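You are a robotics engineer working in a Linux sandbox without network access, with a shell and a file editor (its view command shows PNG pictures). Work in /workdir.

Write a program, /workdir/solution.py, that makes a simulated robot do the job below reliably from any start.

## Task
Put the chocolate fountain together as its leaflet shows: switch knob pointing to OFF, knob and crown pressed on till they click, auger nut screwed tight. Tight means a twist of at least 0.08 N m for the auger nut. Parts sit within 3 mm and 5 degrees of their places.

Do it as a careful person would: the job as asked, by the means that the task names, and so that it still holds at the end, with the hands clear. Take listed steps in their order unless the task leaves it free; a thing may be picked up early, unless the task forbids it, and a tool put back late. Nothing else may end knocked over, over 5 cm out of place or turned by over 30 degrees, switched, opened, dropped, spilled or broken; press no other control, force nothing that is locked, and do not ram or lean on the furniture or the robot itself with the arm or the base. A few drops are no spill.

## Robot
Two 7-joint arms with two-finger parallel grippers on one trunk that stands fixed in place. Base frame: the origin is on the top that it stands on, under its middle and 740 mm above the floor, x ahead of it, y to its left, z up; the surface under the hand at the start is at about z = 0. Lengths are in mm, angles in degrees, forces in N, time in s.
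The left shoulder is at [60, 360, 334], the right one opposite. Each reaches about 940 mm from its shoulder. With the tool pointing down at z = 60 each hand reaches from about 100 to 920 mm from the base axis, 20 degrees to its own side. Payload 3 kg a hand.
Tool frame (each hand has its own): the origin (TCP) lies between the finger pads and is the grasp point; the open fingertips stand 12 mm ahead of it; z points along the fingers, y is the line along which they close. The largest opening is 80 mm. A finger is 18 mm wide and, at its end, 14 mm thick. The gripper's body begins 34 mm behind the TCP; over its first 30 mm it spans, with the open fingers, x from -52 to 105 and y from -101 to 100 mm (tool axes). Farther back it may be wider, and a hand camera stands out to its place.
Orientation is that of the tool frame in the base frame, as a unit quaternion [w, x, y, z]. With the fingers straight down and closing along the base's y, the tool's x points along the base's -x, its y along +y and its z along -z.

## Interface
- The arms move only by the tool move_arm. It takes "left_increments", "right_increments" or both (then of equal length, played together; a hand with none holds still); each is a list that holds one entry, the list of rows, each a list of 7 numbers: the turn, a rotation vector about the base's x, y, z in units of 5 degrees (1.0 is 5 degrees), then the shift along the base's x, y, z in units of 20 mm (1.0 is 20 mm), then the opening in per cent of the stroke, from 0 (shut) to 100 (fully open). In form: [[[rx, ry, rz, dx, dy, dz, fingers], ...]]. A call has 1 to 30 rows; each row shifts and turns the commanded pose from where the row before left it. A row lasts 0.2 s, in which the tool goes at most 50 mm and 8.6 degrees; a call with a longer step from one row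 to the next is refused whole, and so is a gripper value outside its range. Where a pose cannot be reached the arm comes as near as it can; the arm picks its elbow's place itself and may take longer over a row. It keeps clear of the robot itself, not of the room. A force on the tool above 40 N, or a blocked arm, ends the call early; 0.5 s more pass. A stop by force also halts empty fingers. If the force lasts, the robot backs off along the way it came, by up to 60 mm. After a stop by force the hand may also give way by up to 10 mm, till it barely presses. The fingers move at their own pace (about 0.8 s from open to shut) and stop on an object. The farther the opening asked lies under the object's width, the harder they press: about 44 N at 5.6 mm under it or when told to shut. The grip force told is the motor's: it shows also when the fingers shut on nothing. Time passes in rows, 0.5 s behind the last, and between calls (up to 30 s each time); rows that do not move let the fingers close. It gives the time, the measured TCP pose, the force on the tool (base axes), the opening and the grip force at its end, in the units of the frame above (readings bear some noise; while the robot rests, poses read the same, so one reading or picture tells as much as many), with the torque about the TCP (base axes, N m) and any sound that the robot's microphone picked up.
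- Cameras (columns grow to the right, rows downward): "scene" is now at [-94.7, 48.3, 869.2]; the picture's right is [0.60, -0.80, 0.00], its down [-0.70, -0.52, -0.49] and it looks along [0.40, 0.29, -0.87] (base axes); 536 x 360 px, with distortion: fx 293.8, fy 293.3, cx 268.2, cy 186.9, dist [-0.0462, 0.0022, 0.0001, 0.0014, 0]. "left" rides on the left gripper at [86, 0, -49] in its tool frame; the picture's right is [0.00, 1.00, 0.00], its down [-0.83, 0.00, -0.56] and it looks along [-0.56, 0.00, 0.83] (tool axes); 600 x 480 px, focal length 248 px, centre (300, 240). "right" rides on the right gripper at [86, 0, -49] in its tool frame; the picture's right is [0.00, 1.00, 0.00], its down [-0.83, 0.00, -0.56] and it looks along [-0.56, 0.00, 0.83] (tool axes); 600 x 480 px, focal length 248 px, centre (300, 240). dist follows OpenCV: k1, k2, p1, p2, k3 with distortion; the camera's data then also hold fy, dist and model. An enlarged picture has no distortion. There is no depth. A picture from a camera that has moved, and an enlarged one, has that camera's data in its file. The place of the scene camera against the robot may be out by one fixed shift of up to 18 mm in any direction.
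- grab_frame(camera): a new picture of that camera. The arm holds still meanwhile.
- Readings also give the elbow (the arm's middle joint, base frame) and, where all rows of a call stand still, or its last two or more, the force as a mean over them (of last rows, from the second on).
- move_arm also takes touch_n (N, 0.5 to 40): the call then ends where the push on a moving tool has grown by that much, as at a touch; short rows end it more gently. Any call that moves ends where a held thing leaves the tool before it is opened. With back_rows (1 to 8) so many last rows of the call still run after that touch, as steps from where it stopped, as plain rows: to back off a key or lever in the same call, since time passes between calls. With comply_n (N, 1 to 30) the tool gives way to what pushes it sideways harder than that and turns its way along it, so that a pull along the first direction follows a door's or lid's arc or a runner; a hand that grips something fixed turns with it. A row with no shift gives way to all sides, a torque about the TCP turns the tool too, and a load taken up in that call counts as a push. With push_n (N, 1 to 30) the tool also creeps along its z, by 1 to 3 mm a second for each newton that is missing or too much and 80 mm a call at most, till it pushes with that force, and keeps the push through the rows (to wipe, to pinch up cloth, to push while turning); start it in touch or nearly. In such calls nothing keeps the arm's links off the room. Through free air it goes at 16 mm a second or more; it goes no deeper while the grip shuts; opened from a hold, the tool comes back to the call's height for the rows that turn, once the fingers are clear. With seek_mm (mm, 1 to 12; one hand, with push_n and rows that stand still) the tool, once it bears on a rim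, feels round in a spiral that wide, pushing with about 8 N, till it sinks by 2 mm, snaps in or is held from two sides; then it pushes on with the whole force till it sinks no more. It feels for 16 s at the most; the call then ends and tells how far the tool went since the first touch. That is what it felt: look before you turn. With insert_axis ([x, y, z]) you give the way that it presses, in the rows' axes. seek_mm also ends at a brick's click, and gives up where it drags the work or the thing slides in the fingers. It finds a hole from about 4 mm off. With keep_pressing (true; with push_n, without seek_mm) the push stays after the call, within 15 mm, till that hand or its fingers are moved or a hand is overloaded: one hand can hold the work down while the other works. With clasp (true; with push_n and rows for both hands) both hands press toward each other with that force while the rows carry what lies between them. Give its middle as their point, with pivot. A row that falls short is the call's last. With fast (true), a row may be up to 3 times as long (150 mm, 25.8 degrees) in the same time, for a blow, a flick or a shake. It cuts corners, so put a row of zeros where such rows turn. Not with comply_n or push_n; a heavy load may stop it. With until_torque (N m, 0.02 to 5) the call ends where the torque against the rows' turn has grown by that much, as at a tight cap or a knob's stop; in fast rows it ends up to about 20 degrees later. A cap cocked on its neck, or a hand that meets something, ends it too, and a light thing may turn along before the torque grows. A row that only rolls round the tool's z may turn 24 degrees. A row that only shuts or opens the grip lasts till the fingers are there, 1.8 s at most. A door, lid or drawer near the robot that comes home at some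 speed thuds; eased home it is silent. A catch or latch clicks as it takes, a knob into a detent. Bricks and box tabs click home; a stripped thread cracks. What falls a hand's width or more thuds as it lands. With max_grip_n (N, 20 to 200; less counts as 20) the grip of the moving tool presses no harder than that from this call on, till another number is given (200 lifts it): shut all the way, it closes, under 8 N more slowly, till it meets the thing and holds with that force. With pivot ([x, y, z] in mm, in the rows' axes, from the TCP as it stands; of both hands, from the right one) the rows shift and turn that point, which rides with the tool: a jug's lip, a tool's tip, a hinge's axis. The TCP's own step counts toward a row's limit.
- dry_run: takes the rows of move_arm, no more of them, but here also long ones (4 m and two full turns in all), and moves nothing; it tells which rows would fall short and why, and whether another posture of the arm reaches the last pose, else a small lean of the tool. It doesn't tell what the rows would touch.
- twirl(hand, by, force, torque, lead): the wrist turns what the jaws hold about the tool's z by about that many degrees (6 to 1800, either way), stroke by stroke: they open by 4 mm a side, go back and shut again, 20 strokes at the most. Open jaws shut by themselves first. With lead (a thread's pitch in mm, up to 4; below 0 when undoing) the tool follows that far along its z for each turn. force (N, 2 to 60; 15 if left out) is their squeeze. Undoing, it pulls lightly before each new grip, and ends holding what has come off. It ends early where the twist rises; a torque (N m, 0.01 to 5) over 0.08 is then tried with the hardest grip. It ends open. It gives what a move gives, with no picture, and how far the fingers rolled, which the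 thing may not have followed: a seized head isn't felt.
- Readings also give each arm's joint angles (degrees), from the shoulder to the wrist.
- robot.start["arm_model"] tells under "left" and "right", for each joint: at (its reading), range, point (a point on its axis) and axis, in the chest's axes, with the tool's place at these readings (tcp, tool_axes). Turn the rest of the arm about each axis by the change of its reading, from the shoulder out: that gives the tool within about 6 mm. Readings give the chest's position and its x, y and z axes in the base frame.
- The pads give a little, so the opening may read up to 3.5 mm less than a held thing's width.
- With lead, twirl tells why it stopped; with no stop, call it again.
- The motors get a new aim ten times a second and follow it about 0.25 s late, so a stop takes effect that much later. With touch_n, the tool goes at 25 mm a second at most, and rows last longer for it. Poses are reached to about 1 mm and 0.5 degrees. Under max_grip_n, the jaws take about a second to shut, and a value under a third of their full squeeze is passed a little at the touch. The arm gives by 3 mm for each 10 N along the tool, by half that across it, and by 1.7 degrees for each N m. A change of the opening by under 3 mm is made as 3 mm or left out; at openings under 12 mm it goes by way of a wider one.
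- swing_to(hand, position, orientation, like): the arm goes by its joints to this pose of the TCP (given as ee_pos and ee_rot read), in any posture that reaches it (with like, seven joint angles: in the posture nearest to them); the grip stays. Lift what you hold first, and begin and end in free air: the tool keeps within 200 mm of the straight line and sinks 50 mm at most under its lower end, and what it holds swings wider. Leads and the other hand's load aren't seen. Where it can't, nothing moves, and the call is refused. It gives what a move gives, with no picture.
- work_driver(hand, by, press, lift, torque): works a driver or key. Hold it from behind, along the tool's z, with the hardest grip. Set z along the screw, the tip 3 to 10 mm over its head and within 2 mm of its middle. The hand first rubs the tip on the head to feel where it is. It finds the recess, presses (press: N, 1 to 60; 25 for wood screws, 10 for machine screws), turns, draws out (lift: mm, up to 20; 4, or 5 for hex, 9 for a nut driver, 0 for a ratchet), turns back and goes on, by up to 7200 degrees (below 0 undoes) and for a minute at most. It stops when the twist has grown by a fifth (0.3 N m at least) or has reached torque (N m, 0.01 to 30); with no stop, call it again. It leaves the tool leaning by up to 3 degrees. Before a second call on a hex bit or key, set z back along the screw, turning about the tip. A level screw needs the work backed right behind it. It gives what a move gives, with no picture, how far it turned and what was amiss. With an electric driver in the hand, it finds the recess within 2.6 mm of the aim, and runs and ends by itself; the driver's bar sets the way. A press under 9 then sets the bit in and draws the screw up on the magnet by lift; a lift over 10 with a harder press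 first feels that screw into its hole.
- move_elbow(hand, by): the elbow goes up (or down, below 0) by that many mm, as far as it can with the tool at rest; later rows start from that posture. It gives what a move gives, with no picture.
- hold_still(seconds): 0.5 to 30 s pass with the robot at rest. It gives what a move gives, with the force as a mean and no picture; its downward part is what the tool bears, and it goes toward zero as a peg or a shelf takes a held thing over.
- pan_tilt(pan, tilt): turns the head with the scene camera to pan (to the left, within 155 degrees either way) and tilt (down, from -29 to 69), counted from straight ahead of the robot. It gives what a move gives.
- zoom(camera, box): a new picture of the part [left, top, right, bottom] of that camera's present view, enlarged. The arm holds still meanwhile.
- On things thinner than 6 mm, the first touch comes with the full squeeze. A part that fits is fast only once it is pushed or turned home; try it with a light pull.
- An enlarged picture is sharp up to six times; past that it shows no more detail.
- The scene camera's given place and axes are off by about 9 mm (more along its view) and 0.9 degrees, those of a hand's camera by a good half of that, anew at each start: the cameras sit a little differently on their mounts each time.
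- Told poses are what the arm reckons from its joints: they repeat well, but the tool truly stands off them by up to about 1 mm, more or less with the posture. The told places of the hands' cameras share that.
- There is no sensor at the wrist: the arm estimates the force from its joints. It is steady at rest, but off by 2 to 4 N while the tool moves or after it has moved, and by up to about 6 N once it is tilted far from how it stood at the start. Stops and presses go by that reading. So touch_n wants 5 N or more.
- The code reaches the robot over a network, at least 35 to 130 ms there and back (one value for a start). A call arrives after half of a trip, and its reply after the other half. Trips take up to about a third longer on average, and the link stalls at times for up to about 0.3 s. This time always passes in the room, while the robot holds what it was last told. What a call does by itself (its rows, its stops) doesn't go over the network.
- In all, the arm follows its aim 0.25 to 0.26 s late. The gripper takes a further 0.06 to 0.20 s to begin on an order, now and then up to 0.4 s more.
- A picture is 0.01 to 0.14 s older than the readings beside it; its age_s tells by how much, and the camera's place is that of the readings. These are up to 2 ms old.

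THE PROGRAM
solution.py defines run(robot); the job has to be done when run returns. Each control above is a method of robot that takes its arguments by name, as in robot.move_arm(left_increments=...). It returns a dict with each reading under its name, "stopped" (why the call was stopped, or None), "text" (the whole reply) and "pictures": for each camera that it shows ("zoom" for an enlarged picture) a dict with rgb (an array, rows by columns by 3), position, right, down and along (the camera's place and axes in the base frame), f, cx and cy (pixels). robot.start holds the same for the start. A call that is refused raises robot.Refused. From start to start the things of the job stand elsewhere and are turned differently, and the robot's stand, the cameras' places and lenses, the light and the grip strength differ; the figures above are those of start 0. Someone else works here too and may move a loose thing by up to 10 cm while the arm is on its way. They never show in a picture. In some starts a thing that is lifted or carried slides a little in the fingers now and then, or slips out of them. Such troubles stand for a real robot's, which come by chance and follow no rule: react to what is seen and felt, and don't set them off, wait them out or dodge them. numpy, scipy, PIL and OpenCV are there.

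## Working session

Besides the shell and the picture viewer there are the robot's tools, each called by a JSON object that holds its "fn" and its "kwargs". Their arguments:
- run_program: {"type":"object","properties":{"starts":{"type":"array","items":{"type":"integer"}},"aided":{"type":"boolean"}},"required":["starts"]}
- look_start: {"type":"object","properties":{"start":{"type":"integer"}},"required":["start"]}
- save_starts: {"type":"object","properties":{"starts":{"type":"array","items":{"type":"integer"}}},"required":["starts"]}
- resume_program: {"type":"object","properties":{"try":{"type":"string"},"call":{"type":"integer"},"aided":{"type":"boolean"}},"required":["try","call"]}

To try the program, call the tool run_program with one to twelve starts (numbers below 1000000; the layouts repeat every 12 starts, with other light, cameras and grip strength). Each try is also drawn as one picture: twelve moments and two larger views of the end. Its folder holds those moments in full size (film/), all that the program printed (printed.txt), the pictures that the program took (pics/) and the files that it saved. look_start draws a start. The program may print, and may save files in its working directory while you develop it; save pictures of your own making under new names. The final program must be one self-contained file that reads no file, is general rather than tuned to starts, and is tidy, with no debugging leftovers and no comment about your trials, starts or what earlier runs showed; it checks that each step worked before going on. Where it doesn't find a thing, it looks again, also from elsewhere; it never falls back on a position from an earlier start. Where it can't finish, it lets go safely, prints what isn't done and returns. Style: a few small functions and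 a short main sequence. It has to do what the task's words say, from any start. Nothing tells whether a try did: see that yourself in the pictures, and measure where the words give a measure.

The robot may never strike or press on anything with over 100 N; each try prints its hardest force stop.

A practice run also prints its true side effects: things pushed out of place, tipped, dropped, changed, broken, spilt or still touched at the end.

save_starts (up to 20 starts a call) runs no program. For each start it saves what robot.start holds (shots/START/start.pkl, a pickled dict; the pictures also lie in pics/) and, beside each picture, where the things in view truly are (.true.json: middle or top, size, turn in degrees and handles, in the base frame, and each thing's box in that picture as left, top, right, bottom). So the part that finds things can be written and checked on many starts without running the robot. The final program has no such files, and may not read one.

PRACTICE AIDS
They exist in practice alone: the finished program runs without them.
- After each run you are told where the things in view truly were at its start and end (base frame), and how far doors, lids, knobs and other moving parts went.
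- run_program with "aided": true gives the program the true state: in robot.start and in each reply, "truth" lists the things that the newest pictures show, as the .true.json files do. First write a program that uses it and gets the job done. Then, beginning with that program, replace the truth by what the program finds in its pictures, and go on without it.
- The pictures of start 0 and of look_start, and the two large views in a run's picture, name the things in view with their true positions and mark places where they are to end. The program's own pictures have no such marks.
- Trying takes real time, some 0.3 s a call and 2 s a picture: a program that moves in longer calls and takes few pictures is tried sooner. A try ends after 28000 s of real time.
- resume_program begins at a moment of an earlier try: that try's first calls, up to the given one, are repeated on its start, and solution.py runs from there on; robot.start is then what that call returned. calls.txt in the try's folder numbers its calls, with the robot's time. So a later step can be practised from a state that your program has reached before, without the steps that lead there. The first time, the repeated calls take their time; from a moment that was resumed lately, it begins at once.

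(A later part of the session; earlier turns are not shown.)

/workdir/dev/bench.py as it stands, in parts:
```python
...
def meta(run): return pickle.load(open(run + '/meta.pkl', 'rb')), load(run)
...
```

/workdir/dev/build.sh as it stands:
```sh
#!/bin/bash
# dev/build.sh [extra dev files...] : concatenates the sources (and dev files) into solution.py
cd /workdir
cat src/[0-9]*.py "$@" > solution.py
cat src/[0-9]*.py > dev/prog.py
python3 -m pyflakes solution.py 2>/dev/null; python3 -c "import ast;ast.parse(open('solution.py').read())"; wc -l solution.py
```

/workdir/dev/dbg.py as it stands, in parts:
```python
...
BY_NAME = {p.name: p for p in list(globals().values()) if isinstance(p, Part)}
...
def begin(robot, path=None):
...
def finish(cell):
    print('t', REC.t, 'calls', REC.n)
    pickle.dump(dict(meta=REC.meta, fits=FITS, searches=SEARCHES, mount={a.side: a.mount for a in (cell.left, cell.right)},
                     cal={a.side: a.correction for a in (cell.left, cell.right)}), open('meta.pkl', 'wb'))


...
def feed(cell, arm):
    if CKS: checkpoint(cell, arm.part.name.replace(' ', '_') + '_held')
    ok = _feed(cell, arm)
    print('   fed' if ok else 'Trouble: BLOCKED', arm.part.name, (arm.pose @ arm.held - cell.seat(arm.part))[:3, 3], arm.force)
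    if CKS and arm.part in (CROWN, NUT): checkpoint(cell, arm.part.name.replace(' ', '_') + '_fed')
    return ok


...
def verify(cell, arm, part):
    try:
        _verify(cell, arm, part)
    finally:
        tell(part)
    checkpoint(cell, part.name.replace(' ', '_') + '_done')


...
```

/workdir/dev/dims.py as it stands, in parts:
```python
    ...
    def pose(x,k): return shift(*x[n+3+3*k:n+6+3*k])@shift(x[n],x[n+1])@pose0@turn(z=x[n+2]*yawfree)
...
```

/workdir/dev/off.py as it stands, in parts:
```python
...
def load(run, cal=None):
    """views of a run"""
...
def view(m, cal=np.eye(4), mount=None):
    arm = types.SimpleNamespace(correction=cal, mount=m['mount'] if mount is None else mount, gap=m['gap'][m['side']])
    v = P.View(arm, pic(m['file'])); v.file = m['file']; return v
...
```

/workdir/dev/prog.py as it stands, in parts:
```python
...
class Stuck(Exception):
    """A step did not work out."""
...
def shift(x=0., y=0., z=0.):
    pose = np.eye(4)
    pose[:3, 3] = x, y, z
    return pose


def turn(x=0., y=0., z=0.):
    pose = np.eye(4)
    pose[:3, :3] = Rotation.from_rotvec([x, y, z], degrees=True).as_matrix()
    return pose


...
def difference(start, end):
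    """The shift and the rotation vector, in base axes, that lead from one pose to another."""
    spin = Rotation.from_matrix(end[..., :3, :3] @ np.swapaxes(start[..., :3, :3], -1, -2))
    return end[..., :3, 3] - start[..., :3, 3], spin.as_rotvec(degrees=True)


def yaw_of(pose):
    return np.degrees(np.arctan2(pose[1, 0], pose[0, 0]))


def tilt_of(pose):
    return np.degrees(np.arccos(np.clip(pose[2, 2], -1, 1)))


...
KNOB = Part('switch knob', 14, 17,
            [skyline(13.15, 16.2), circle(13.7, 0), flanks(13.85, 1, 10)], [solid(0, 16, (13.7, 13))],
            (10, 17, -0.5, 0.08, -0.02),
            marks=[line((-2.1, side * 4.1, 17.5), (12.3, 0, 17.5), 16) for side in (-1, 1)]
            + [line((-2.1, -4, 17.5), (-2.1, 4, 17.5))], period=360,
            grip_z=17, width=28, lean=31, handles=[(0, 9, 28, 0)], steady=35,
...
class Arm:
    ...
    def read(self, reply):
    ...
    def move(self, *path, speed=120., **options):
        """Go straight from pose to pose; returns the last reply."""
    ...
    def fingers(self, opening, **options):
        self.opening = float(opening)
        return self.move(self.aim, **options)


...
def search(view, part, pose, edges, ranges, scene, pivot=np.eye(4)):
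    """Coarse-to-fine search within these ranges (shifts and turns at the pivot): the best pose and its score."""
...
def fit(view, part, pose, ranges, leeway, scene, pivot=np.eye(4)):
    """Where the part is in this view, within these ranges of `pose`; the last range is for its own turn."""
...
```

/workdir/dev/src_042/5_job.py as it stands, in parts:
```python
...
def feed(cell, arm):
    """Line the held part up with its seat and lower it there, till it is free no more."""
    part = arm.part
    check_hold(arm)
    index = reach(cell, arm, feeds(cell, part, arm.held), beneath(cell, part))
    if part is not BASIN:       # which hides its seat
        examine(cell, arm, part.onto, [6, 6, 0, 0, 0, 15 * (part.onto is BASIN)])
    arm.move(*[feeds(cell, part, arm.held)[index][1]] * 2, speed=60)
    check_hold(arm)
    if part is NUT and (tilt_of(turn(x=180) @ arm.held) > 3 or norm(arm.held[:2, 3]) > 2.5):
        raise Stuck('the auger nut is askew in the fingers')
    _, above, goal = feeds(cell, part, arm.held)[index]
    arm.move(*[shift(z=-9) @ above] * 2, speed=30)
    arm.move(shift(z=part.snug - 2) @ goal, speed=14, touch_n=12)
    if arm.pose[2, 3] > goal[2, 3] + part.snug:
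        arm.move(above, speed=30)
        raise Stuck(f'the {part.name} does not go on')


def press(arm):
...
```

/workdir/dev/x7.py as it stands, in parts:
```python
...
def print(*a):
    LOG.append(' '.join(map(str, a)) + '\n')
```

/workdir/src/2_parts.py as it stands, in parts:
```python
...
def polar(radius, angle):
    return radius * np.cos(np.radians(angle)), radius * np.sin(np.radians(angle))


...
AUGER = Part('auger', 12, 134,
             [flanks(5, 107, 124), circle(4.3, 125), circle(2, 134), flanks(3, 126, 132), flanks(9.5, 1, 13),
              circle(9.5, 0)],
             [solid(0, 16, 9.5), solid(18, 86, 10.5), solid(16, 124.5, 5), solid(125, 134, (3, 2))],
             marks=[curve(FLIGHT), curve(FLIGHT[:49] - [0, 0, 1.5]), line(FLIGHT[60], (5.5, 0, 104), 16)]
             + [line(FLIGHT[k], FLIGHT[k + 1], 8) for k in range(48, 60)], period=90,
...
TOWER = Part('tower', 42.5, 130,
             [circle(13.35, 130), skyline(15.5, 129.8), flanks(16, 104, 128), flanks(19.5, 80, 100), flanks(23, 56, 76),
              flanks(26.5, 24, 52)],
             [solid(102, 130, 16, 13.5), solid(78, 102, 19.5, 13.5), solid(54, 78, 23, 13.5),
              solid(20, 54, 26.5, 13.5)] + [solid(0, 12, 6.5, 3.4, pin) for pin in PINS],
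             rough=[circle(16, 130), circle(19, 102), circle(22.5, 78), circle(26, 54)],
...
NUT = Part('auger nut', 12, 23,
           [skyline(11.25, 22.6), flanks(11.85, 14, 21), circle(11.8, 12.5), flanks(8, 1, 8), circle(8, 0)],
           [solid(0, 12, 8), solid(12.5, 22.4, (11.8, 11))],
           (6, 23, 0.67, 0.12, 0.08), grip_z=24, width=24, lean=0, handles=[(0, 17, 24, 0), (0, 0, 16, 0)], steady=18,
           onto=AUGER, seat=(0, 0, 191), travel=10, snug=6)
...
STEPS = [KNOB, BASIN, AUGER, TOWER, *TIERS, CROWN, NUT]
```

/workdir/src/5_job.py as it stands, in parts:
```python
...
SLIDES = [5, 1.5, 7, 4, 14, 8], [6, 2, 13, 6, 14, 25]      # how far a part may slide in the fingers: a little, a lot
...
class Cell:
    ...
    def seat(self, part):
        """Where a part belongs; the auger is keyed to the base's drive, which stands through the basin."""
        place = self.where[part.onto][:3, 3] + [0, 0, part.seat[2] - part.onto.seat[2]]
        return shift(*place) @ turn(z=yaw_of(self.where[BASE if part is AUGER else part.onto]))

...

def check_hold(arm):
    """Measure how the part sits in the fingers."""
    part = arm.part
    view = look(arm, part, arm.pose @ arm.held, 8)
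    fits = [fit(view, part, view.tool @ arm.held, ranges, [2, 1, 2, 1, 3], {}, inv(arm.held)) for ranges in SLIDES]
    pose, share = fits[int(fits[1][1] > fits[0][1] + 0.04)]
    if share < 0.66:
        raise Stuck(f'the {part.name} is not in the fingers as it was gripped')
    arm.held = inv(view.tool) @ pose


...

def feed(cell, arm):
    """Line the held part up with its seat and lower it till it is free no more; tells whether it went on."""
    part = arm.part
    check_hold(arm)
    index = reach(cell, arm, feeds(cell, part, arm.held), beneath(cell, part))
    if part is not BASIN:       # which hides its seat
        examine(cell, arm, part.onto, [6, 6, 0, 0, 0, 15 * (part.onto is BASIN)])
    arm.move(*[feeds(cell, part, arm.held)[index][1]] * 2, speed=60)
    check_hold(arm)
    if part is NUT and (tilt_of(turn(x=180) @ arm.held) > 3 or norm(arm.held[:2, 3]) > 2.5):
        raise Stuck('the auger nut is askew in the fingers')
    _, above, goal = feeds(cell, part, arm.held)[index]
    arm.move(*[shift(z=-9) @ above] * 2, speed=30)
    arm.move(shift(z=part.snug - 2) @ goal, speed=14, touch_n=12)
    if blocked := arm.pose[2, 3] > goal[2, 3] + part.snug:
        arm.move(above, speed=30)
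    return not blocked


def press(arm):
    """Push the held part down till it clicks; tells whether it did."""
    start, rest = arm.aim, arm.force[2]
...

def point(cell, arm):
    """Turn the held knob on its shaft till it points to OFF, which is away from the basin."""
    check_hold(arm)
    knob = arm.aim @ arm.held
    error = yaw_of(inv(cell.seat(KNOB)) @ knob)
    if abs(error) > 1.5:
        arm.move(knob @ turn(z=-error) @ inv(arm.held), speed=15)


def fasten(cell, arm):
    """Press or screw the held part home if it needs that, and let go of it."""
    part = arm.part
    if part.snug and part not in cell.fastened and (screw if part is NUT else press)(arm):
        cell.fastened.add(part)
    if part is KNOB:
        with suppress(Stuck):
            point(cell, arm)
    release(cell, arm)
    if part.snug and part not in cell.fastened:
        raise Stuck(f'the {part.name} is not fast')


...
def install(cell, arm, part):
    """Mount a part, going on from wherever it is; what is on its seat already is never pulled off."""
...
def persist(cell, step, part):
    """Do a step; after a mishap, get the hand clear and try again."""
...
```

```bash
cd /workdir; export OMP_NUM_THREADS=1 OPENBLAS_NUM_THREADS=1; python3 - <<'EOF'
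def sub(path, old, new, n=1):
    s = open(path).read(); assert s.count(old) >= 1, (path, old); open(path, 'w').write(s.replace(old, new, n))
J = 'src/5_job.py'
sub(J, '''    check_hold(arm)
    knob = arm.aim @ arm.held
    error = yaw_of(inv(cell.seat(KNOB)) @ knob)
    if abs(error) > 1.5:
        arm.move(knob @ turn(z=-error) @ inv(arm.held), speed=15)
''', '''    knob = arm.aim @ arm.held
    arm.move(knob @ turn(z=-yaw_of(inv(cell.seat(KNOB)) @ knob)) @ inv(arm.held), speed=15)
''')
sub(J, '''        with suppress(Stuck):
            point(cell, arm)
''', '''        point(cell, arm)
''')
EOF
dev/build.sh dev/dbg.py dev/x7.py; sed -n 1,30p dev/show.py
cat > dev/t32.py <<'EOF'
# refit all in-hand pictures with the narrow and the wide ranges
from off import *
from prog import *
BY = {p.name: p for p in vars(P).values() if isinstance(p, Part)}
for run in sys.argv[1:]:
    ms = load(run); meta = pickle.load(open(run + '/meta.pkl', 'rb'))
    for i, f in enumerate(meta['fits']):
        if f['pivot'][2, 2] < 0 and f['ranges'][5] < 10:
            v = view(ms[f['k']]); v.camera = f['camera']; part = BY[f['part']]
            wide, s = fit(v, part, f['pose'], SLIDES[1], f['leeway'], {}, f['pivot'])
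            d, r = difference(np.eye(4), inv(f['out']) @ wide)
            if not part.period: r[2] = 0
            if norm(d) > 0.8 or norm(r) > 2 or f['share'] < 0.75: print(run[-11:], i, part.name, f"{f['share']:.2f} -> {s:.2f}", d, r, 'TAKEN' * int(s > f['share'] + 0.04), flush=True)
EOF
cd dev; (timeout 570 python3 t32.py ../runs/040* > /tmp/a.txt 2>&1 &); timeout 570 python3 t32.py ../runs/042* > /tmp/b.txt 2>&1; sleep 20; cat /tmp/a.txt /tmp/b.txt
```

```text
1569 solution.py
"""python3 dev/show.py RUN out.png cols scale fit#... : overlays of fits"""
from off import *
BY = {p.name: p for p in vars(P).values() if isinstance(p, P.Part)}
def getfit(run, i):
    M = pickle.load(open(run + '/meta.pkl', 'rb')); f = M['fits'][i]; m = load(run)[f['k']]
    v = view(m); v.camera = f['camera']; v.tool = f['tool']
    return v, BY[f['part']], f, {BY[k]: x for k, x in f['scene'].items()}
if __name__ == '__main__':
    run = glob.glob('/workdir/runs/' + sys.argv[1] + '*')[0]; ims = []
    for a in sys.argv[5:]:
        v, part, f, scene = getfit(run, int(a.rstrip('r')))
        ims.append(draw(v, [] if a.endswith('r') else [(part, f['out'], [*part.edges, *part.marks])], scene, float(sys.argv[4])))
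    sheet(ims, '/workdir/v/' + sys.argv[2], int(sys.argv[3]))
040_start51 85 auger 0.82 -> 0.88 [-0.03 -0.05  0.3 ] [ 0.1   0.04 -2.89] TAKEN
040_start58 70 auger 0.85 -> 0.85 [ 0.01 -0.04  0.33] [ 0.13  0.05 -2.49] 
042_start69 110 tower 0.54 -> 0.82 [-4.66 -9.67 -8.58] [-6.23  2.5  -6.5 ] TAKEN
042_start71 59 auger 0.85 -> 0.81 [ 0.04 -0.48  1.34] [ 0.25  0.05 -9.11] 
```

```bash
cd /workdir; cat > dev/x12.py <<'EOF'


# resume harness: dev/resume.txt = "RUN part held|dropped steps"
import sys
LOG = []


def print(*a):
    LOG.append(' '.join(map(str, a)) + '\n')


def run(robot):
    name, part, mode, steps = open('/workdir/dev/resume.txt').read().split()
    cell = begin(robot, f'/workdir/runs/{name}/ck_{part}_held.pkl')
    part, arm = BY_NAME[part.replace('_', ' ')], cell.left
    for a in cell.left, cell.right:
        a.read(robot.start); a.aim = a.pose
    before = cell.views
    for v in before: v.k = -1
    cell.fastened = {p for p in cell.mounted if p.snug}
    def step(cell, arm, part, first=[True]):
        cell.before = before
        if first and first.pop() and mode == 'held':
            if not any(feed(cell, arm) for _ in range(3)): raise Stuck('does not go on')
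            fasten(cell, arm)
            return verify(cell, arm, part)
        install(cell, arm, part)
    try:
        if mode == 'dropped':
            arm.part = None; arm.fingers(80); arm.move(shift(z=30) @ arm.aim, speed=50)
        persist(cell, step, part)
        for later in STEPS[STEPS.index(part) + 1:][:int(steps)]:
            persist(cell, install, later)
        print('t ALL DONE')
    except Exception:
        traceback.print_exc()
    finish(cell)
    open('log.txt', 'w').write(''.join(LOG))
    sys.stdout.write(''.join(l[:190].rstrip() + '\n' for l in LOG if not any(w in l for w in ('plan-q', '=== check')))[-3500:])
EOF
dev/build.sh dev/dbg.py dev/x12.py; echo "042_start68 auger held 0" > dev/resume.txt
```

```text
1584 solution.py
```

{"fn": "resume_program", "kwargs": {"try": "042_start68", "call": 163}}

```text
start 68: the program ran to its end; ended at 258 s after 20 calls; force stops 0; side effects: none; picture: runs/044_start68/film.png
truly, at the start (base frame, mm): fountain base middle [316.0, 471.0, 40.0], turned -91.0 degrees; steel basin middle [385.0, 690.0, 22.0], turned -65.0 degrees; auger middle [181.0, 654.0, 79.0], turned -81.0 degrees; tower middle [202.0, 754.0, 65.0], turned -71.0 degrees; large tier middle [404.0, 312.0, 13.0], turned -94.0 degrees; medium tier middle [250.0, 327.0, 13.0], turned -90.0 degrees; small tier middle [310.0, 195.0, 12.0], turned -90.0 degrees; switch knob middle [126.0, 226.0, 9.0], turned -22.0 degrees; crown middle [392.0, 152.0, 9.0], turned -55.0 degrees; auger nut middle [205.0, 581.0, 12.0], turned -103.0 degrees; pump leaflet middle [589.0, 140.0, 133.0], turned -90.0 degrees; drying stand middle [181.0, 654.0, 12.0], turned -101.0 degrees; thumb nut middle [309.0, -76.0, 123.0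], turned -90.0 degrees; thumb nut middle [265.0, 1.0, 123.0], turned -90.0 degrees; prize wheel leaflet middle [675.0, -187.0, 133.0], turned 0.0 degrees; clamp ring middle [265.0, -39.0, 116.0], turned -90.0 degrees
truly, at the end (base frame, mm): fountain base middle [343.0, 481.0, 40.0], turned -88.0 degrees; steel basin middle [371.0, 482.0, 74.0], turned -88.0 degrees; auger middle [371.0, 482.0, 133.0], turned -87.0 degrees; tower middle [202.0, 754.0, 65.0], turned -71.0 degrees; large tier middle [404.0, 312.0, 13.0], turned -94.0 degrees; medium tier middle [250.0, 327.0, 13.0], turned -90.0 degrees; small tier middle [310.0, 195.0, 12.0], turned -90.0 degrees; crown middle [392.0, 152.0, 9.0], turned -55.0 degrees; auger nut middle [205.0, 581.0, 12.0], turned -103.0 degrees; fountain leaflet middle [589.0, 570.0, 133.0], turned -90.0 degrees; thumb nut middle [309.0, -76.0, 123.0], turned -90.0 degrees; drying stand middle [181.0, 654.0, 12.0], turned -101.0 degrees; thumb nut middle [221.0, -76.0, 123.0], turned -90.0 degrees; clamp ring middle [265.0, -39.0, 116.0], turned -90.0 degrees; pump housing middle [265.0, -67.0, 97.0], turned -90.0 degrees; lock cap middle [265.0, -50.0, 94.0], turned -90.0 degrees
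[164] t=237.6 fit#0 auger HELD at [179.21 653.22  61.84] yaw -82.3 tilt 0.3 moved [ 0.41 -0.19  0.22] [ 0.14 -0.05 -1.39] share 0.81 (0.6s)
[164] t=237.6 fit#1 auger HELD at [179.23 653.24  61.85] yaw -82.3 tilt 0.3 moved [ 0.42 -0.17  0.23] [ 0.15 -0.06 -1.39] share 0.81 (0.1s)
[167] t=241.5 fit#2 basin at [369.36 481.83  51.1 ] yaw -57.8 tilt 0.0 moved [-0.4   0.31 -0.9 ] [ 0.    0.   -0.01] share 0.98 (0.1s)
[169] t=243.2 fit#3 auger HELD at [368.84 482.74  92.03] yaw -87.2 tilt 0.1 moved [-0.02 -0.11 -0.18] [-0.15  0.09  0.46] share 0.79 (0.5s)
[169] t=243.2 fit#4 auger HELD at [368.86 482.77  92.02] yaw -87.2 tilt 0.1 moved [ 0.01 -0.08 -0.18] [-0.14  0.08  0.44] share 0.79 (0.1s)
[171] t=246.6 move_arm stopped=stopped in row 4 (left hand): TOUCH z=[369.8, 482.7, 201.8] F=[-0.7, -0.7, 3.0] gap=9.1 {}
Trouble: BLOCKED auger [ 0.11 -0.77 27.14] [1.8 0.  1. ]
[173] t=247.7 fit#5 auger HELD at [368.13 481.16  92.01] yaw -87.3 tilt 0.0 moved [-0.65 -0.29  0.01] [-0.15  0.32  0.43] share 0.78 (0.5s)
[173] t=247.7 fit#6 auger HELD at [368.12 481.15  92.  ] yaw -87.4 tilt 0.0 moved [-0.66 -0.29 -0.  ] [-0.16  0.33  0.35] share 0.78 (0.1s)
[176] t=249.9 fit#7 basin at [369.41 481.74  51.39] yaw -57.8 tilt 0.0 moved [ 0.05 -0.09  0.29] [ 0.  0. -0.] share 0.98 (0.3s)
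[178] t=251.7 fit#8 auger HELD at [368.32 481.78  92.01] yaw -87.9 tilt 0.0 moved [-0.07 -0.02 -0.01] [-0.03  0.03 -0.08] share 0.82 (0.4s)
[178] t=251.7 fit#9 auger HELD at [368.33 481.8   92.  ] yaw -87.9 tilt 0.0 moved [-0.05 -0.01 -0.02] [-0.03  0.03 -0.1 ] share 0.83 (0.1s)
   fed auger [ 0.5  -0.59  1.05] [ 1.3  1.  -0.3]
[183] t=258.1 fit#10 auger at [369.49 481.65  65.78] yaw -87.3 tilt 0.2 moved [ 0.07 -0.08  0.39] [0.18 0.14 0.66] share 0.83 (0.3s)
t ALL DONE
t 258.1 calls 183
```

```bash
cd /workdir; python3 - <<'EOF'
def sub(path, old, new, n=1):
    s = open(path).read(); assert s.count(old) >= 1, (path, old); open(path, 'w').write(s.replace(old, new, n))
J = 'src/5_job.py'
sub(J, '''    if blocked := arm.pose[2, 3] > goal[2, 3] + part.snug:
''', '''    if arm.pose[2, 3] > goal[2, 3] + part.snug:
        arm.move(arm.aim, arm.aim, push_n=9, seek_mm=2, insert_axis=[0, 0, -1])
        arm.aim = arm.pose
    if blocked := arm.pose[2, 3] > goal[2, 3] + part.snug:
''')
EOF
dev/build.sh dev/dbg.py dev/x12.py
```

```text
1587 solution.py
```

{"fn": "resume_program", "kwargs": {"try": "042_start68", "call": 163}}

```text
start 68: the program ran to its end; ended at 249 s after 11 calls; force stops 0; side effects: none; picture: runs/045_start68/film.png
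truly, at the start (base frame, mm): fountain base middle [316.0, 471.0, 40.0], turned -91.0 degrees; steel basin middle [385.0, 690.0, 22.0], turned -65.0 degrees; auger middle [181.0, 654.0, 79.0], turned -81.0 degrees; tower middle [202.0, 754.0, 65.0], turned -71.0 degrees; large tier middle [404.0, 312.0, 13.0], turned -94.0 degrees; medium tier middle [250.0, 327.0, 13.0], turned -90.0 degrees; small tier middle [310.0, 195.0, 12.0], turned -90.0 degrees; switch knob middle [126.0, 226.0, 9.0], turned -22.0 degrees; crown middle [392.0, 152.0, 9.0], turned -55.0 degrees; auger nut middle [205.0, 581.0, 12.0], turned -103.0 degrees; pump leaflet middle [589.0, 140.0, 133.0], turned -90.0 degrees; drying stand middle [181.0, 654.0, 12.0], turned -101.0 degrees; thumb nut middle [309.0, -76.0, 123.0], turned -90.0 degrees; thumb nut middle [265.0, 1.0, 123.0], turned -90.0 degrees; prize wheel leaflet middle [675.0, -187.0, 133.0], turned 0.0 degrees; clamp ring middle [265.0, -39.0, 116.0], turned -90.0 degrees
truly, at the end (base frame, mm): fountain base middle [343.0, 481.0, 40.0], turned -88.0 degrees; steel basin middle [371.0, 482.0, 74.0], turned -88.0 degrees; auger middle [371.0, 482.0, 133.0], turned -87.0 degrees; tower middle [202.0, 754.0, 65.0], turned -71.0 degrees; large tier middle [404.0, 312.0, 13.0], turned -94.0 degrees; medium tier middle [250.0, 327.0, 13.0], turned -90.0 degrees; small tier middle [310.0, 195.0, 12.0], turned -90.0 degrees; switch knob middle [269.0, 478.0, 35.0], turned -88.0 degrees; crown middle [392.0, 152.0, 9.0], turned -55.0 degrees; auger nut middle [205.0, 581.0, 12.0], turned -103.0 degrees; fountain leaflet middle [589.0, 570.0, 133.0], turned -90.0 degrees; thumb nut middle [309.0, -76.0, 123.0], turned -90.0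 degrees; drying stand middle [181.0, 654.0, 12.0], turned -101.0 degrees; thumb nut middle [221.0, -76.0, 123.0], turned -90.0 degrees; clamp ring middle [265.0, -39.0, 116.0], turned -90.0 degrees; pump housing middle [265.0, -67.0, 97.0], turned -90.0 degrees
[164] t=237.6 fit#0 auger HELD at [179.2  653.19  61.91] yaw -82.3 tilt 0.3 moved [ 0.4  -0.21  0.29] [ 0.16 -0.06 -1.39] share 0.79 (0.5s)
[164] t=237.6 fit#1 auger HELD at [179.21 653.19  61.9 ] yaw -82.4 tilt 0.3 moved [ 0.41 -0.21  0.28] [ 0.16 -0.06 -1.45] share 0.79 (0.1s)
[167] t=241.2 fit#2 basin at [369.4  481.79  51.22] yaw -57.8 tilt 0.0 moved [-0.36  0.28 -0.78] [ 0.    0.   -0.02] share 0.97 (0.2s)
[169] t=243.0 fit#3 auger HELD at [368.68 482.65  92.11] yaw -87.1 tilt 0.1 moved [ 0.01 -0.11 -0.23] [-0.18  0.09  0.72] share 0.78 (0.4s)
[169] t=243.0 fit#4 auger HELD at [368.7 482.7  92.1] yaw -86.9 tilt 0.1 moved [ 0.03 -0.06 -0.24] [-0.16  0.08  0.91] share 0.78 (0.1s)
   fed auger [0.74 0.12 1.43] [ 0.6 -0.2  0.9]
[174] t=249.3 fit#5 auger at [369.45 481.47  65.9 ] yaw -87.0 tilt 0.3 moved [ 0.06 -0.32  0.68] [0.25 0.13 0.65] share 0.79 (0.2s)
t ALL DONE
t 249.3 calls 174
```

```bash
cd /workdir; cat > dev/x13.py <<'EOF'


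# practice only: spoils the in-hand measurement, to exercise the feeling-around
_check_hold, COUNT = check_hold, {}
def check_hold(arm):
    _check_hold(arm)
    COUNT[arm.part] = COUNT.get(arm.part, 0) + 1
    if COUNT[arm.part] == 2:
        k = {AUGER: 1.7, NUT: 1.7, KNOB: 2., TOWER: 2.2}.get(arm.part, 2.5)
        arm.held = arm.held @ shift(*polar(k, 77 * len(COUNT)))
EOF
dev/build.sh dev/dbg.py dev/x12.py dev/x13.py; echo "042_start68 auger held 6" > dev/resume.txt
```

```text
1597 solution.py
```

{"fn": "resume_program", "kwargs": {"try": "042_start68", "call": 163}}

```text
start 68: the program ran to its end; ended at 786 s after 260 calls; force stops 0; side effects: none; picture: runs/046_start68/film.png
truly, at the start (base frame, mm): fountain base middle [316.0, 471.0, 40.0], turned -91.0 degrees; steel basin middle [385.0, 690.0, 22.0], turned -65.0 degrees; auger middle [181.0, 654.0, 79.0], turned -81.0 degrees; tower middle [202.0, 754.0, 65.0], turned -71.0 degrees; large tier middle [404.0, 312.0, 13.0], turned -94.0 degrees; medium tier middle [250.0, 327.0, 13.0], turned -90.0 degrees; small tier middle [310.0, 195.0, 12.0], turned -90.0 degrees; switch knob middle [126.0, 226.0, 9.0], turned -22.0 degrees; crown middle [392.0, 152.0, 9.0], turned -55.0 degrees; auger nut middle [205.0, 581.0, 12.0], turned -103.0 degrees; pump leaflet middle [589.0, 140.0, 133.0], turned -90.0 degrees; drying stand middle [181.0, 654.0, 12.0], turned -101.0 degrees; thumb nut middle [309.0, -76.0, 123.0], turned -90.0 degrees; thumb nut middle [265.0, 1.0, 123.0], turned -90.0 degrees; prize wheel leaflet middle [675.0, -187.0, 133.0], turned 0.0 degrees; clamp ring middle [265.0, -39.0, 116.0], turned -90.0 degrees
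truly, at the end (base frame, mm): fountain base middle [343.0, 481.0, 40.0], turned -88.0 degrees; steel basin middle [371.0, 481.0, 74.0], turned -86.0 degrees; auger middle [371.0, 482.0, 133.0], turned -90.0 degrees; tower middle [378.0, 483.0, 120.0], turned -86.0 degrees; large tier middle [370.0, 481.0, 108.0], turned -34.0 degrees; medium tier middle [370.0, 481.0, 135.0], turned -30.0 degrees; small tier middle [370.0, 482.0, 159.0], turned -26.0 degrees; switch knob middle [269.0, 478.0, 35.0], turned -88.0 degrees; crown middle [370.0, 482.0, 185.0], turned -9.0 degrees; auger nut middle [371.0, 482.0, 203.0], turned 161.0 degrees; fountain leaflet middle [589.0, 570.0, 133.0], turned -90.0 degrees; thumb nut middle [309.0, -76.0, 123.0], turned -90.0 degrees; drying stand middle [181.0, 654.0, 12.0], turned -101.0 degrees; thumb nut middle [221.0, -76.0, 123.0], turned -90.0 degrees; clamp ring middle [265.0, -39.0, 116.0], turned -90.0 degrees; pump housing middle [265.0, -67.0, 97.0], turned -90.0 degrees
 yaw 60.4 tilt 0.0 moved [-0.03 -0.07  0.03] [-0.2  -0.09 -2.1 ] share 0.98 (0.3s)
[368] t=574.3 fit#83 crown HELD at [369.36 479.92 212.94] yaw 62.5 tilt 0.2 moved [-0.01 -0.02  0.02] [-0.02  0.02  0.  ] share 0.97 (0.2s)
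[371] t=580.6 move_arm stopped=stopped in row 2 (left hand): it sank and bears again, or is held from two sides z=[370.9, 480.8, 193.2] F=[1.9, 2.2, 1.0] gap=39.9 {'the left tool went since
   fed crown [-0.9   1.25 -1.06] [1.9 2.2 1. ]
[375] t=583.6 fit#84 crown at [369.8  479.91 175.55] yaw 62.4 tilt 0.4 moved [ 0.15  0.08 -0.99] [-0.18  0.3   0.  ] share 0.97 (0.1s)
   survey: {'base': [370, 481], 'auger nut': [203, 582]} missing []
[390] t=601.6 fit#88 auger nut at [204.58 580.45   0.17] yaw 0.0 tilt 0.0 moved [ 2.07 -1.14  0.17] [0. 0. 0.] share 0.88 (0.1s)
[398] t=615.3 move_arm stopped=stopped in row 10 (left hand): TOUCH z=[132.6, 774.4, 25.4] F=[0.7, 1.3, 1.5] gap=22.1 {}
[404] t=620.3 fit#89 auger nut at [132.05 774.46   0.03] yaw 0.0 tilt 0.0 moved [0.05 0.46 0.03] [0. 0. 0.] share 0.90 (0.1s)
[409] t=626.4 fit#90 auger nut HELD at [131.35 774.17  36.12] yaw 0.8 tilt 0.5 moved [ 0.31 -0.34  0.07] [ 0.04 -0.15  0.78] share 0.91 (0.1s)
[409] t=626.4 fit#91 auger nut HELD at [131.33 774.13  36.15] yaw 0.1 tilt 0.8 moved [ 0.28 -0.38  0.09] [-0.15  0.84  0.01] share 0.90 (0.1s)
[412] t=630.5 fit#92 auger at [369.16 481.09  66.93] yaw -87.3 tilt 0.0 moved [-0.35 -0.89  0.93] [0. 0. 0.] share 0.91 (0.1s)
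[414] t=632.2 fit#93 auger nut HELD at [369.22 481.28 213.74] yaw -80.7 tilt 0.8 moved [-0.13  0.03  0.  ] [0.66 0.36 6.34] share 0.94 (0.1s)
[414] t=632.2 fit#94 auger nut HELD at [369.33 481.3  213.69] yaw -87.1 tilt 0.3 moved [-0.02  0.06 -0.05] [0.25 0.09 0.  ] share 0.91 (0.1s)
   fed auger nut [-0.17 -0.1   7.98] [0.6 1.1 1.3]
[417] t=636.4 move_arm stopped=stopped in row 5 (left hand): TOUCH z=[369.4, 480.3, 221.0] F=[0.5, 1.7, -0.1] gap=22.2 {}
[418] t=699.5 twirl stopped=None z=[369.3, 481.7, 218.4] F=[1.1, -0.5, 1.3] gap=35.5 {'fingers rolled': 1120.0, 'strokes': 7}
[419] t=759.3 twirl stopped=None z=[369.3, 483.3, 215.6] F=[1.3, 0.7, 1.2] gap=35.5 {'fingers rolled': 900.0, 'strokes': 6}
[420] t=784.0 twirl stopped=the twist at the wrist rose to the torque asked for z=[369.1, 482.3, 215.6] F=[1.0, 1.6, -0.5] gap=35.5 {'fingers rolled': 142.0, 'strokes': 3}
[423] t=786.3 fit#95 auger nut at [370.04 481.82 191.47] yaw 102.0 tilt 0.4 moved [ 0.88  0.73 -0.46] [-0.27 -0.27  0.  ] share 0.91 (0.1s)
t ALL DONE
t 786.3 calls 423
```

```bash
cd /workdir; grep -v "plan-q\|=== check\|HELD\|survey" runs/046*/log.txt | cut -c1-330
```

```text
[167] t=242.2 fit#2 basin at [369.39 481.82  51.18] yaw -57.8 tilt 0.0 moved [-0.36  0.31 -0.82] [0. 0. 0.] share 0.98 (0.4s)
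[171] t=248.1 move_arm stopped=stopped in row 5 (left hand): TOUCH z=[368.4, 483.1, 201.8] F=[-1.0, 0.3, -0.4] gap=9.1 {}
[172] t=265.1 move_arm stopped=None z=[369.4, 480.9, 200.6] F=[0.3, 2.4, 6.6] gap=9.1 {'the left tool went since the first touch': [1.1, -1.9, -1.2]}
Trouble: BLOCKED auger [-1.87 -0.56 23.88] [0.7 1.7 0. ]
[177] t=268.4 fit#7 basin at [369.34 481.78  51.34] yaw -57.8 tilt 0.0 moved [-0.05 -0.04  0.16] [ 0.    0.   -0.02] share 0.98 (0.2s)
[181] t=273.6 move_arm stopped=stopped in row 4 (left hand): TOUCH z=[369.1, 482.0, 200.6] F=[0.7, 0.2, 1.5] gap=9.1 {}
[182] t=290.6 move_arm stopped=None z=[370.3, 482.0, 196.2] F=[0.7, 1.7, 0.9] gap=9.1 {'the left tool went since the first touch': [1.2, -0.1, -4.4]}
Trouble: BLOCKED auger [ 0.13  0.86 27.13] [-0.6  1.6 -1.3]
[187] t=294.0 fit#12 basin at [369.31 481.58  51.37] yaw -57.8 tilt 0.0 moved [-0.03 -0.2   0.03] [0.   0.   0.02] share 0.98 (0.3s)
   fed auger [ 0.26 -0.19  1.29] [1.3 1.8 0.5]
[194] t=302.3 fit#15 auger at [369.5  481.98  66.12] yaw -87.3 tilt 0.2 moved [0.19 0.39 0.74] [0.19 0.16 0.66] share 0.85 (0.3s)
[208] t=323.6 fit#24 tower at [194.43 750.53  -0.3 ] yaw -41.2 tilt 0.0 moved [ 0.87 -0.22 -0.3 ] [  -0.     -0.   -120.76] share 0.87 (0.4s)
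[211] t=326.0 fit#25 tower at [194.34 750.78  -0.36] yaw -41.2 tilt 0.0 moved [-0.09  0.25 -0.36] [ 0.    0.   -0.01] share 0.86 (0.3s)
[219] t=337.1 fit#28 basin at [368.87 481.98  51.27] yaw -57.8 tilt 0.0 moved [-0.44  0.39 -0.1 ] [0. 0. 0.] share 0.97 (0.2s)
   fed tower [-0.06  0.72  0.7 ] [1.7 2.5 1.3]
[227] t=355.5 fit#31 tower at [368.95 480.55  54.45] yaw -57.5 tilt 0.2 moved [ 0.08 -1.43  0.18] [0.12 0.16 0.22] share 0.96 (0.3s)
[241] t=372.8 fit#39 large tier at [403.52 311.54  -0.6 ] yaw 0.0 tilt 0.0 moved [ 1.74 -1.39 -0.6 ] [0. 0. 0.] share 0.82 (0.2s)
[249] t=383.5 fit#42 tower at [369.01 480.45  55.76] yaw -57.5 tilt 0.0 moved [ 0.06 -0.1   0.76] [0. 0. 0.] share 0.81 (0.1s)
   fed large tier [ 0.5  -0.06 44.36] [1.7 2.2 1.2]
[256] t=395.3 fit#45 large tier at [370.67 478.02 114.43] yaw 62.0 tilt 13.4 moved [ 1.66 -2.43 18.66] [-11.94  -6.16   0.06] share 0.89 (0.2s)
[260] t=400.4 fit#46 large tier at [370.45 478.23 114.69] yaw 61.4 tilt 12.0 moved [ 1.44 -2.22 18.93] [-10.92  -5.06   0.05] share 0.84 (0.1s)
[270] t=420.5 fit#47 large tier at [369.46 480.52  95.09] yaw 61.4 tilt 0.5 moved [ 0.45  0.07 -0.68] [-0.51 -0.2  -0.  ] share 0.92 (0.3s)
[285] t=439.6 fit#54 medium tier at [248.68 327.11  -0.22] yaw 0.0 tilt 0.0 moved [ 0.91 -0.63 -0.22] [0. 0. 0.] share 0.90 (0.1s)
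[293] t=458.1 move_arm stopped=stopped in row 10 (left hand): TOUCH z=[132.9, 777.1, 31.5] F=[-0.1, 3.6, 0.3] gap=45.4 {}
[299] t=463.7 fit#55 medium tier at [131.73 774.61  -0.13] yaw 120.0 tilt 0.0 moved [-0.27  0.61 -0.13] [0. 0. 0.] share 0.82 (0.1s)
[307] t=474.9 fit#58 tower at [368.98 480.7   55.94] yaw -57.5 tilt 0.0 moved [-0.03  0.25  0.18] [0. 0. 0.] share 0.95 (0.1s)
   fed medium tier [ 0.07 -0.27 17.67] [1.1 1.3 0.8]
[314] t=486.7 fit#61 medium tier at [370.14 480.99 121.94] yaw 62.6 tilt 0.8 moved [ 1.16  0.29 -1.  ] [ 0.4  -0.69 -0.  ] share 0.88 (0.2s)
[328] t=502.9 fit#67 small tier at [309.02 194.73  -0.67] yaw 0.0 tilt 0.0 moved [ 1.38 -0.17 -0.67] [0. 0. 0.] share 0.95 (0.1s)
[336] t=514.0 fit#70 tower at [369.46 480.63  56.06] yaw -57.5 tilt 0.0 moved [ 0.48 -0.07  0.12] [0. 0. 0.] share 0.92 (0.1s)
[340] t=521.0 move_arm stopped=stopped in row 14 (left hand): TOUCH z=[370.3, 479.9, 204.5] F=[0.2, 1.0, -0.8] gap=38.1 {}
[341] t=540.4 move_arm stopped=None z=[371.2, 479.8, 176.9] F=[0.7, 5.1, 8.3] gap=38.1 {'the left tool went since the first touch': [0.6, -0.2, -0.9]}
   fed small tier [ 1.24  0.99 -1.57] [0.7 5.1 8.3]
[344] t=543.3 fit#73 small tier at [370.02 479.39 147.17] yaw 62.3 tilt 0.4 moved [ 0.56 -1.24 -0.9 ] [ 0.37 -0.09 -0.  ] share 0.89 (0.2s)
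[358] t=562.4 fit#78 crown at [391.63 151.11  -0.7 ] yaw 0.0 tilt 0.0 moved [ 1.35 -1.48 -0.7 ] [0. 0. 0.] share 0.98 (0.1s)
[366] t=572.4 fit#81 tower at [369.65 479.83  55.54] yaw -57.5 tilt 0.0 moved [ 0.19 -0.8  -0.52] [0. 0. 0.] share 0.89 (0.3s)
[371] t=580.6 move_arm stopped=stopped in row 2 (left hand): it sank and bears again, or is held from two sides z=[370.9, 480.8, 193.2] F=[1.9, 2.2, 1.0] gap=39.9 {'the left tool went since the first touch': [-2.0, 0.4, -7.8], 'heard': 'snap'}
   fed crown [-0.9   1.25 -1.06] [1.9 2.2 1. ]
[375] t=583.6 fit#84 crown at [369.8  479.91 175.55] yaw 62.4 tilt 0.4 moved [ 0.15  0.08 -0.99] [-0.18  0.3   0.  ] share 0.97 (0.1s)
[390] t=601.6 fit#88 auger nut at [204.58 580.45   0.17] yaw 0.0 tilt 0.0 moved [ 2.07 -1.14  0.17] [0. 0. 0.] share 0.88 (0.1s)
[398] t=615.3 move_arm stopped=stopped in row 10 (left hand): TOUCH z=[132.6, 774.4, 25.4] F=[0.7, 1.3, 1.5] gap=22.1 {}
[404] t=620.3 fit#89 auger nut at [132.05 774.46   0.03] yaw 0.0 tilt 0.0 moved [0.05 0.46 0.03] [0. 0. 0.] share 0.90 (0.1s)
[412] t=630.5 fit#92 auger at [369.16 481.09  66.93] yaw -87.3 tilt 0.0 moved [-0.35 -0.89  0.93] [0. 0. 0.] share 0.91 (0.1s)
   fed auger nut [-0.17 -0.1   7.98] [0.6 1.1 1.3]
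[417] t=636.4 move_arm stopped=stopped in row 5 (left hand): TOUCH z=[369.4, 480.3, 221.0] F=[0.5, 1.7, -0.1] gap=22.2 {}
[418] t=699.5 twirl stopped=None z=[369.3, 481.7, 218.4] F=[1.1, -0.5, 1.3] gap=35.5 {'fingers rolled': 1120.0, 'strokes': 7}
[419] t=759.3 twirl stopped=None z=[369.3, 483.3, 215.6] F=[1.3, 0.7, 1.2] gap=35.5 {'fingers rolled': 900.0, 'strokes': 6}
[420] t=784.0 twirl stopped=the twist at the wrist rose to the torque asked for z=[369.1, 482.3, 215.6] F=[1.0, 1.6, -0.5] gap=35.5 {'fingers rolled': 142.0, 'strokes': 3}
[423] t=786.3 fit#95 auger nut at [370.04 481.82 191.47] yaw 102.0 tilt 0.4 moved [ 0.88  0.73 -0.46] [-0.27 -0.27  0.  ] share 0.91 (0.1s)
t ALL DONE
t 786.3 calls 423
```

```bash
cd /workdir; python3 - <<'EOF'
import glob, pickle, numpy as np, sys, re
sys.path.insert(0,'dev')
from prog import *
np.set_printoptions(precision=2, suppress=True, linewidth=170)
for d in sorted(glob.glob('runs/04[02]*/')):
    m = pickle.load(open(d+'meta.pkl','rb')); F = m['fits']; log = open(d+'log.txt').read()
    r = re.search(r'fed auger \[(.*?)\] \[(.*?)\]', log)
    idx = [i for i,f in enumerate(F) if f['part']=='auger' and f['pivot'][2,2]<0]
    if not idx or not r: continue
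    f = F[idx[-1]]; held = inv(f['tool']) @ f['out']; R = f['tool'][:3,:3]
    hd = np.degrees(np.arctan2(R[1,0],R[0,0])); Rz = turn(z=-hd)[:3,:3]
    seat = [g for g in F[:idx[-1]] if g['part']=='basin'][-1]['out']
    ver = F[idx[-1]+1]['out']
    h0 = [g for g in F[:idx[0]] if g['part']=='auger'][-1]['out']
    print(d[5:16], f'camdir {hd:5.0f} lean {180-tilt_of(f["tool"]):.0f} res', Rz @ np.array(r[1].split(),float), 'F', Rz @ np.array(r[2].split(),float), 'tilt', Rz @ f['out'][:3,2]*57.3*[1,1,0], 'basin z', seat[2,3].round(1), 'ver', Rz @ (ver-seat)[:3,3], round(f['share'],2))
EOF
```

```text
040_start48 camdir  -138 lean 8 res [ 0.04 -0.08  1.08] F [-0.1   0.63 -0.4 ] tilt [-0.13  0.03  0.  ] basin z 51.6 ver [ 0.2  -0.4  14.55] 0.91
040_start49 camdir  -167 lean 8 res [-0.08 -0.03  1.04] F [-1.31 -0.83  0.9 ] tilt [ 0.07 -0.08  0.  ] basin z 51.6 ver [-0.33  0.34 14.64] 0.89
040_start50 camdir  -104 lean 8 res [-0.77  0.19  0.57] F [ 1.12 -0.75  2.2 ] tilt [-0.34 -0.16  0.  ] basin z 51.1 ver [ 0.05  0.52 14.7 ] 0.84
040_start51 camdir  -170 lean 19 res [-0.63 -0.95  1.11] F [ 1.08 -1.31  1.6 ] tilt [ 0. -0.  0.] basin z 51.4 ver [-0.29 -0.6  14.54] 0.87
040_start53 camdir   169 lean 19 res [-0.63 -0.16  1.19] F [-0.97  1.34 -0.9 ] tilt [0.01 0.2  0.  ] basin z 52.2 ver [-0.45 -0.16 14.25] 0.82
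040_start54 camdir  -168 lean 8 res [-0.31 -0.37  1.14] F [-1.22  0.98  1.6 ] tilt [0.11 0.24 0.  ] basin z 51.3 ver [ 0.1   0.34 16.33] 0.85
040_start55 camdir  -149 lean 8 res [ 0.18 -0.12  1.28] F [ 0.5  -1.12  0.8 ] tilt [ 0.27 -0.26  0.  ] basin z 50.9 ver [-0.18 -0.25 14.33] 0.86
040_start56 camdir  -138 lean 8 res [-0.43  0.33  1.32] F [-1.03 -0.56  1.2 ] tilt [-0.12 -0.06  0.  ] basin z 51.5 ver [-0.16 -0.25 14.73] 0.84
040_start57 camdir  -149 lean 8 res [-0.01  0.32  0.92] F [ 0.53 -1.25  0.6 ] tilt [ 0.12 -0.05  0.  ] basin z 51.7 ver [ 0.18  0.57 14.61] 0.87
040_start58 camdir  -157 lean 19 res [-0.14  0.94  1.04] F [-0.84  2.41  0.2 ] tilt [-0.31  0.22  0.  ] basin z 51.6 ver [ 0.19  0.3  15.76] 0.89
040_start59 camdir  -165 lean 19 res [-0.24  0.2   0.73] F [-0.12  1.07  0.1 ] tilt [0.16 0.03 0.  ] basin z 51.6 ver [ 0.66  0.25 15.94] 0.93
042_start69 camdir  -136 lean 8 res [-0.09 -0.19  0.76] F [ 1.08 -0.61  0.6 ] tilt [-0.04  0.1   0.  ] basin z 51.9 ver [-0.58  0.11 14.43] 0.83
042_start70 camdir  -158 lean 19 res [-0.18  0.11  1.18] F [-0.3  1.1  1.7] tilt [-0.15  0.19  0.  ] basin z 52.1 ver [ 0.08  0.11 14.83] 0.92
042_start71 camdir  -164 lean 19 res [-0.75 -0.52  1.28] F [ 0.99 -0.17 -0.8 ] tilt [ 0.04 -0.18  0.  ] basin z 51.8 ver [-0.54  0.24 14.63] 0.85
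042_start72 camdir   179 lean 8 res [ 0.08 -0.24  0.81] F [-0.1 -0.1  0.1] tilt [ 0.04 -0.01  0.  ] basin z 51.3 ver [ 0.19 -0.23 14.64] 0.89
042_start74 camdir  -104 lean 8 res [-0.46  0.28  1.17] F [0.48 0.95 1.4 ] tilt [-0.37 -0.04  0.  ] basin z 51.1 ver [ 0.2   0.16 14.46] 0.86
042_start75 camdir  -170 lean 19 res [-0.26  0.26  1.69] F [ 0.39 -0.68  0.2 ] tilt [ 0.   -0.09  0.  ] basin z 51.5 ver [-0.89  0.01 14.69] 0.94
042_start76 camdir  -170 lean 8 res [-0.77 -0.52  1.32] F [2.85 0.62 1.3 ] tilt [-0.11 -0.42  0.  ] basin z 51.2 ver [ 0.04 -1.05 14.85] 0.86
042_start77 camdir  -176 lean 19 res [-0.25  0.37  1.  ] F [-0.25  0.82 -0.3 ] tilt [-0.16  0.14  0.  ] basin z 51.5 ver [ 0.58  0.36 14.82] 0.88
042_start78 camdir  -153 lean 8 res [-0.55 -0.85  0.61] F [0.76 0.17 0.9 ] tilt [-0.16 -0.07  0.  ] basin z 51.5 ver [ 0.51  0.16 15.1 ] 0.85
042_start79 camdir  -147 lean 8 res [-0.32  0.25  0.98] F [-0.11 -0.17 -0.8 ] tilt [-0.32  0.17  0.  ] basin z 51.0 ver [-0.16  0.61 14.74] 0.87
```

```bash
cd /workdir; python3 - <<'EOF'
def sub(path, old, new, n=1):
    s = open(path).read(); assert s.count(old) >= 1, (path, old); open(path, 'w').write(s.replace(old, new, n))
J = 'src/5_job.py'
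sub(J, '''    arm.move(shift(z=part.snug - 2) @ goal, speed=14, touch_n=12)
    if arm.pose[2, 3] > goal[2, 3] + part.snug:
        arm.move(arm.aim, arm.aim, push_n=9, seek_mm=2, insert_axis=[0, 0, -1])
        arm.aim = arm.pose
    if blocked := arm.pose[2, 3] > goal[2, 3] + part.snug:
        arm.move(above, speed=30)
    return not blocked
''', '''    if not (went_on := lower(arm, shift(z=part.snug) @ goal)):
        arm.move(above, speed=30)
    return went_on
''')
sub(J, '''def feed(cell, arm):''', '''def lower(arm, goal):
    """Go gently down to this pose, feeling for the way in if something is met; tells whether it got there."""
    arm.move(shift(z=-2) @ goal, speed=14, touch_n=12)
    if arm.pose[2, 3] > goal[2, 3]:
        arm.move(arm.aim, arm.aim, push_n=9, seek_mm=2, insert_axis=[0, 0, -1])
        arm.aim = arm.pose
        arm.move(shift(*(arm.pose - goal)[:2, 3], -2) @ goal, speed=14, touch_n=12)
    return arm.pose[2, 3] < goal[2, 3]


def feed(cell, arm):''')
EOF
dev/build.sh dev/dbg.py dev/x12.py; echo "042_start72 tower dropped 0" > dev/resume.txt; grep "any_way_up tower" runs/042_start72/log.txt | head -3
```

```text
1593 solution.py
[319] t=526.5 any_way_up tower from [487.49 395.09  65.  ] middle [518.5  387.4   78.27] axis [-0.02 -0.97  0.24] tilt 76 share 0.54 (40s)
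[326] t=561.7 any_way_up tower from [468. 566.  12.] middle [462.32 544.7   24.58] axis [ 0.3  -0.94 -0.13] tilt 98 share 0.89 (24s)
[349] t=617.0 any_way_up tower from [488.01 395.03  65.  ] middle [515.46 421.22  82.18] axis [-0.02 -1.    0.03] tilt 88 share 0.50 (22s)
```

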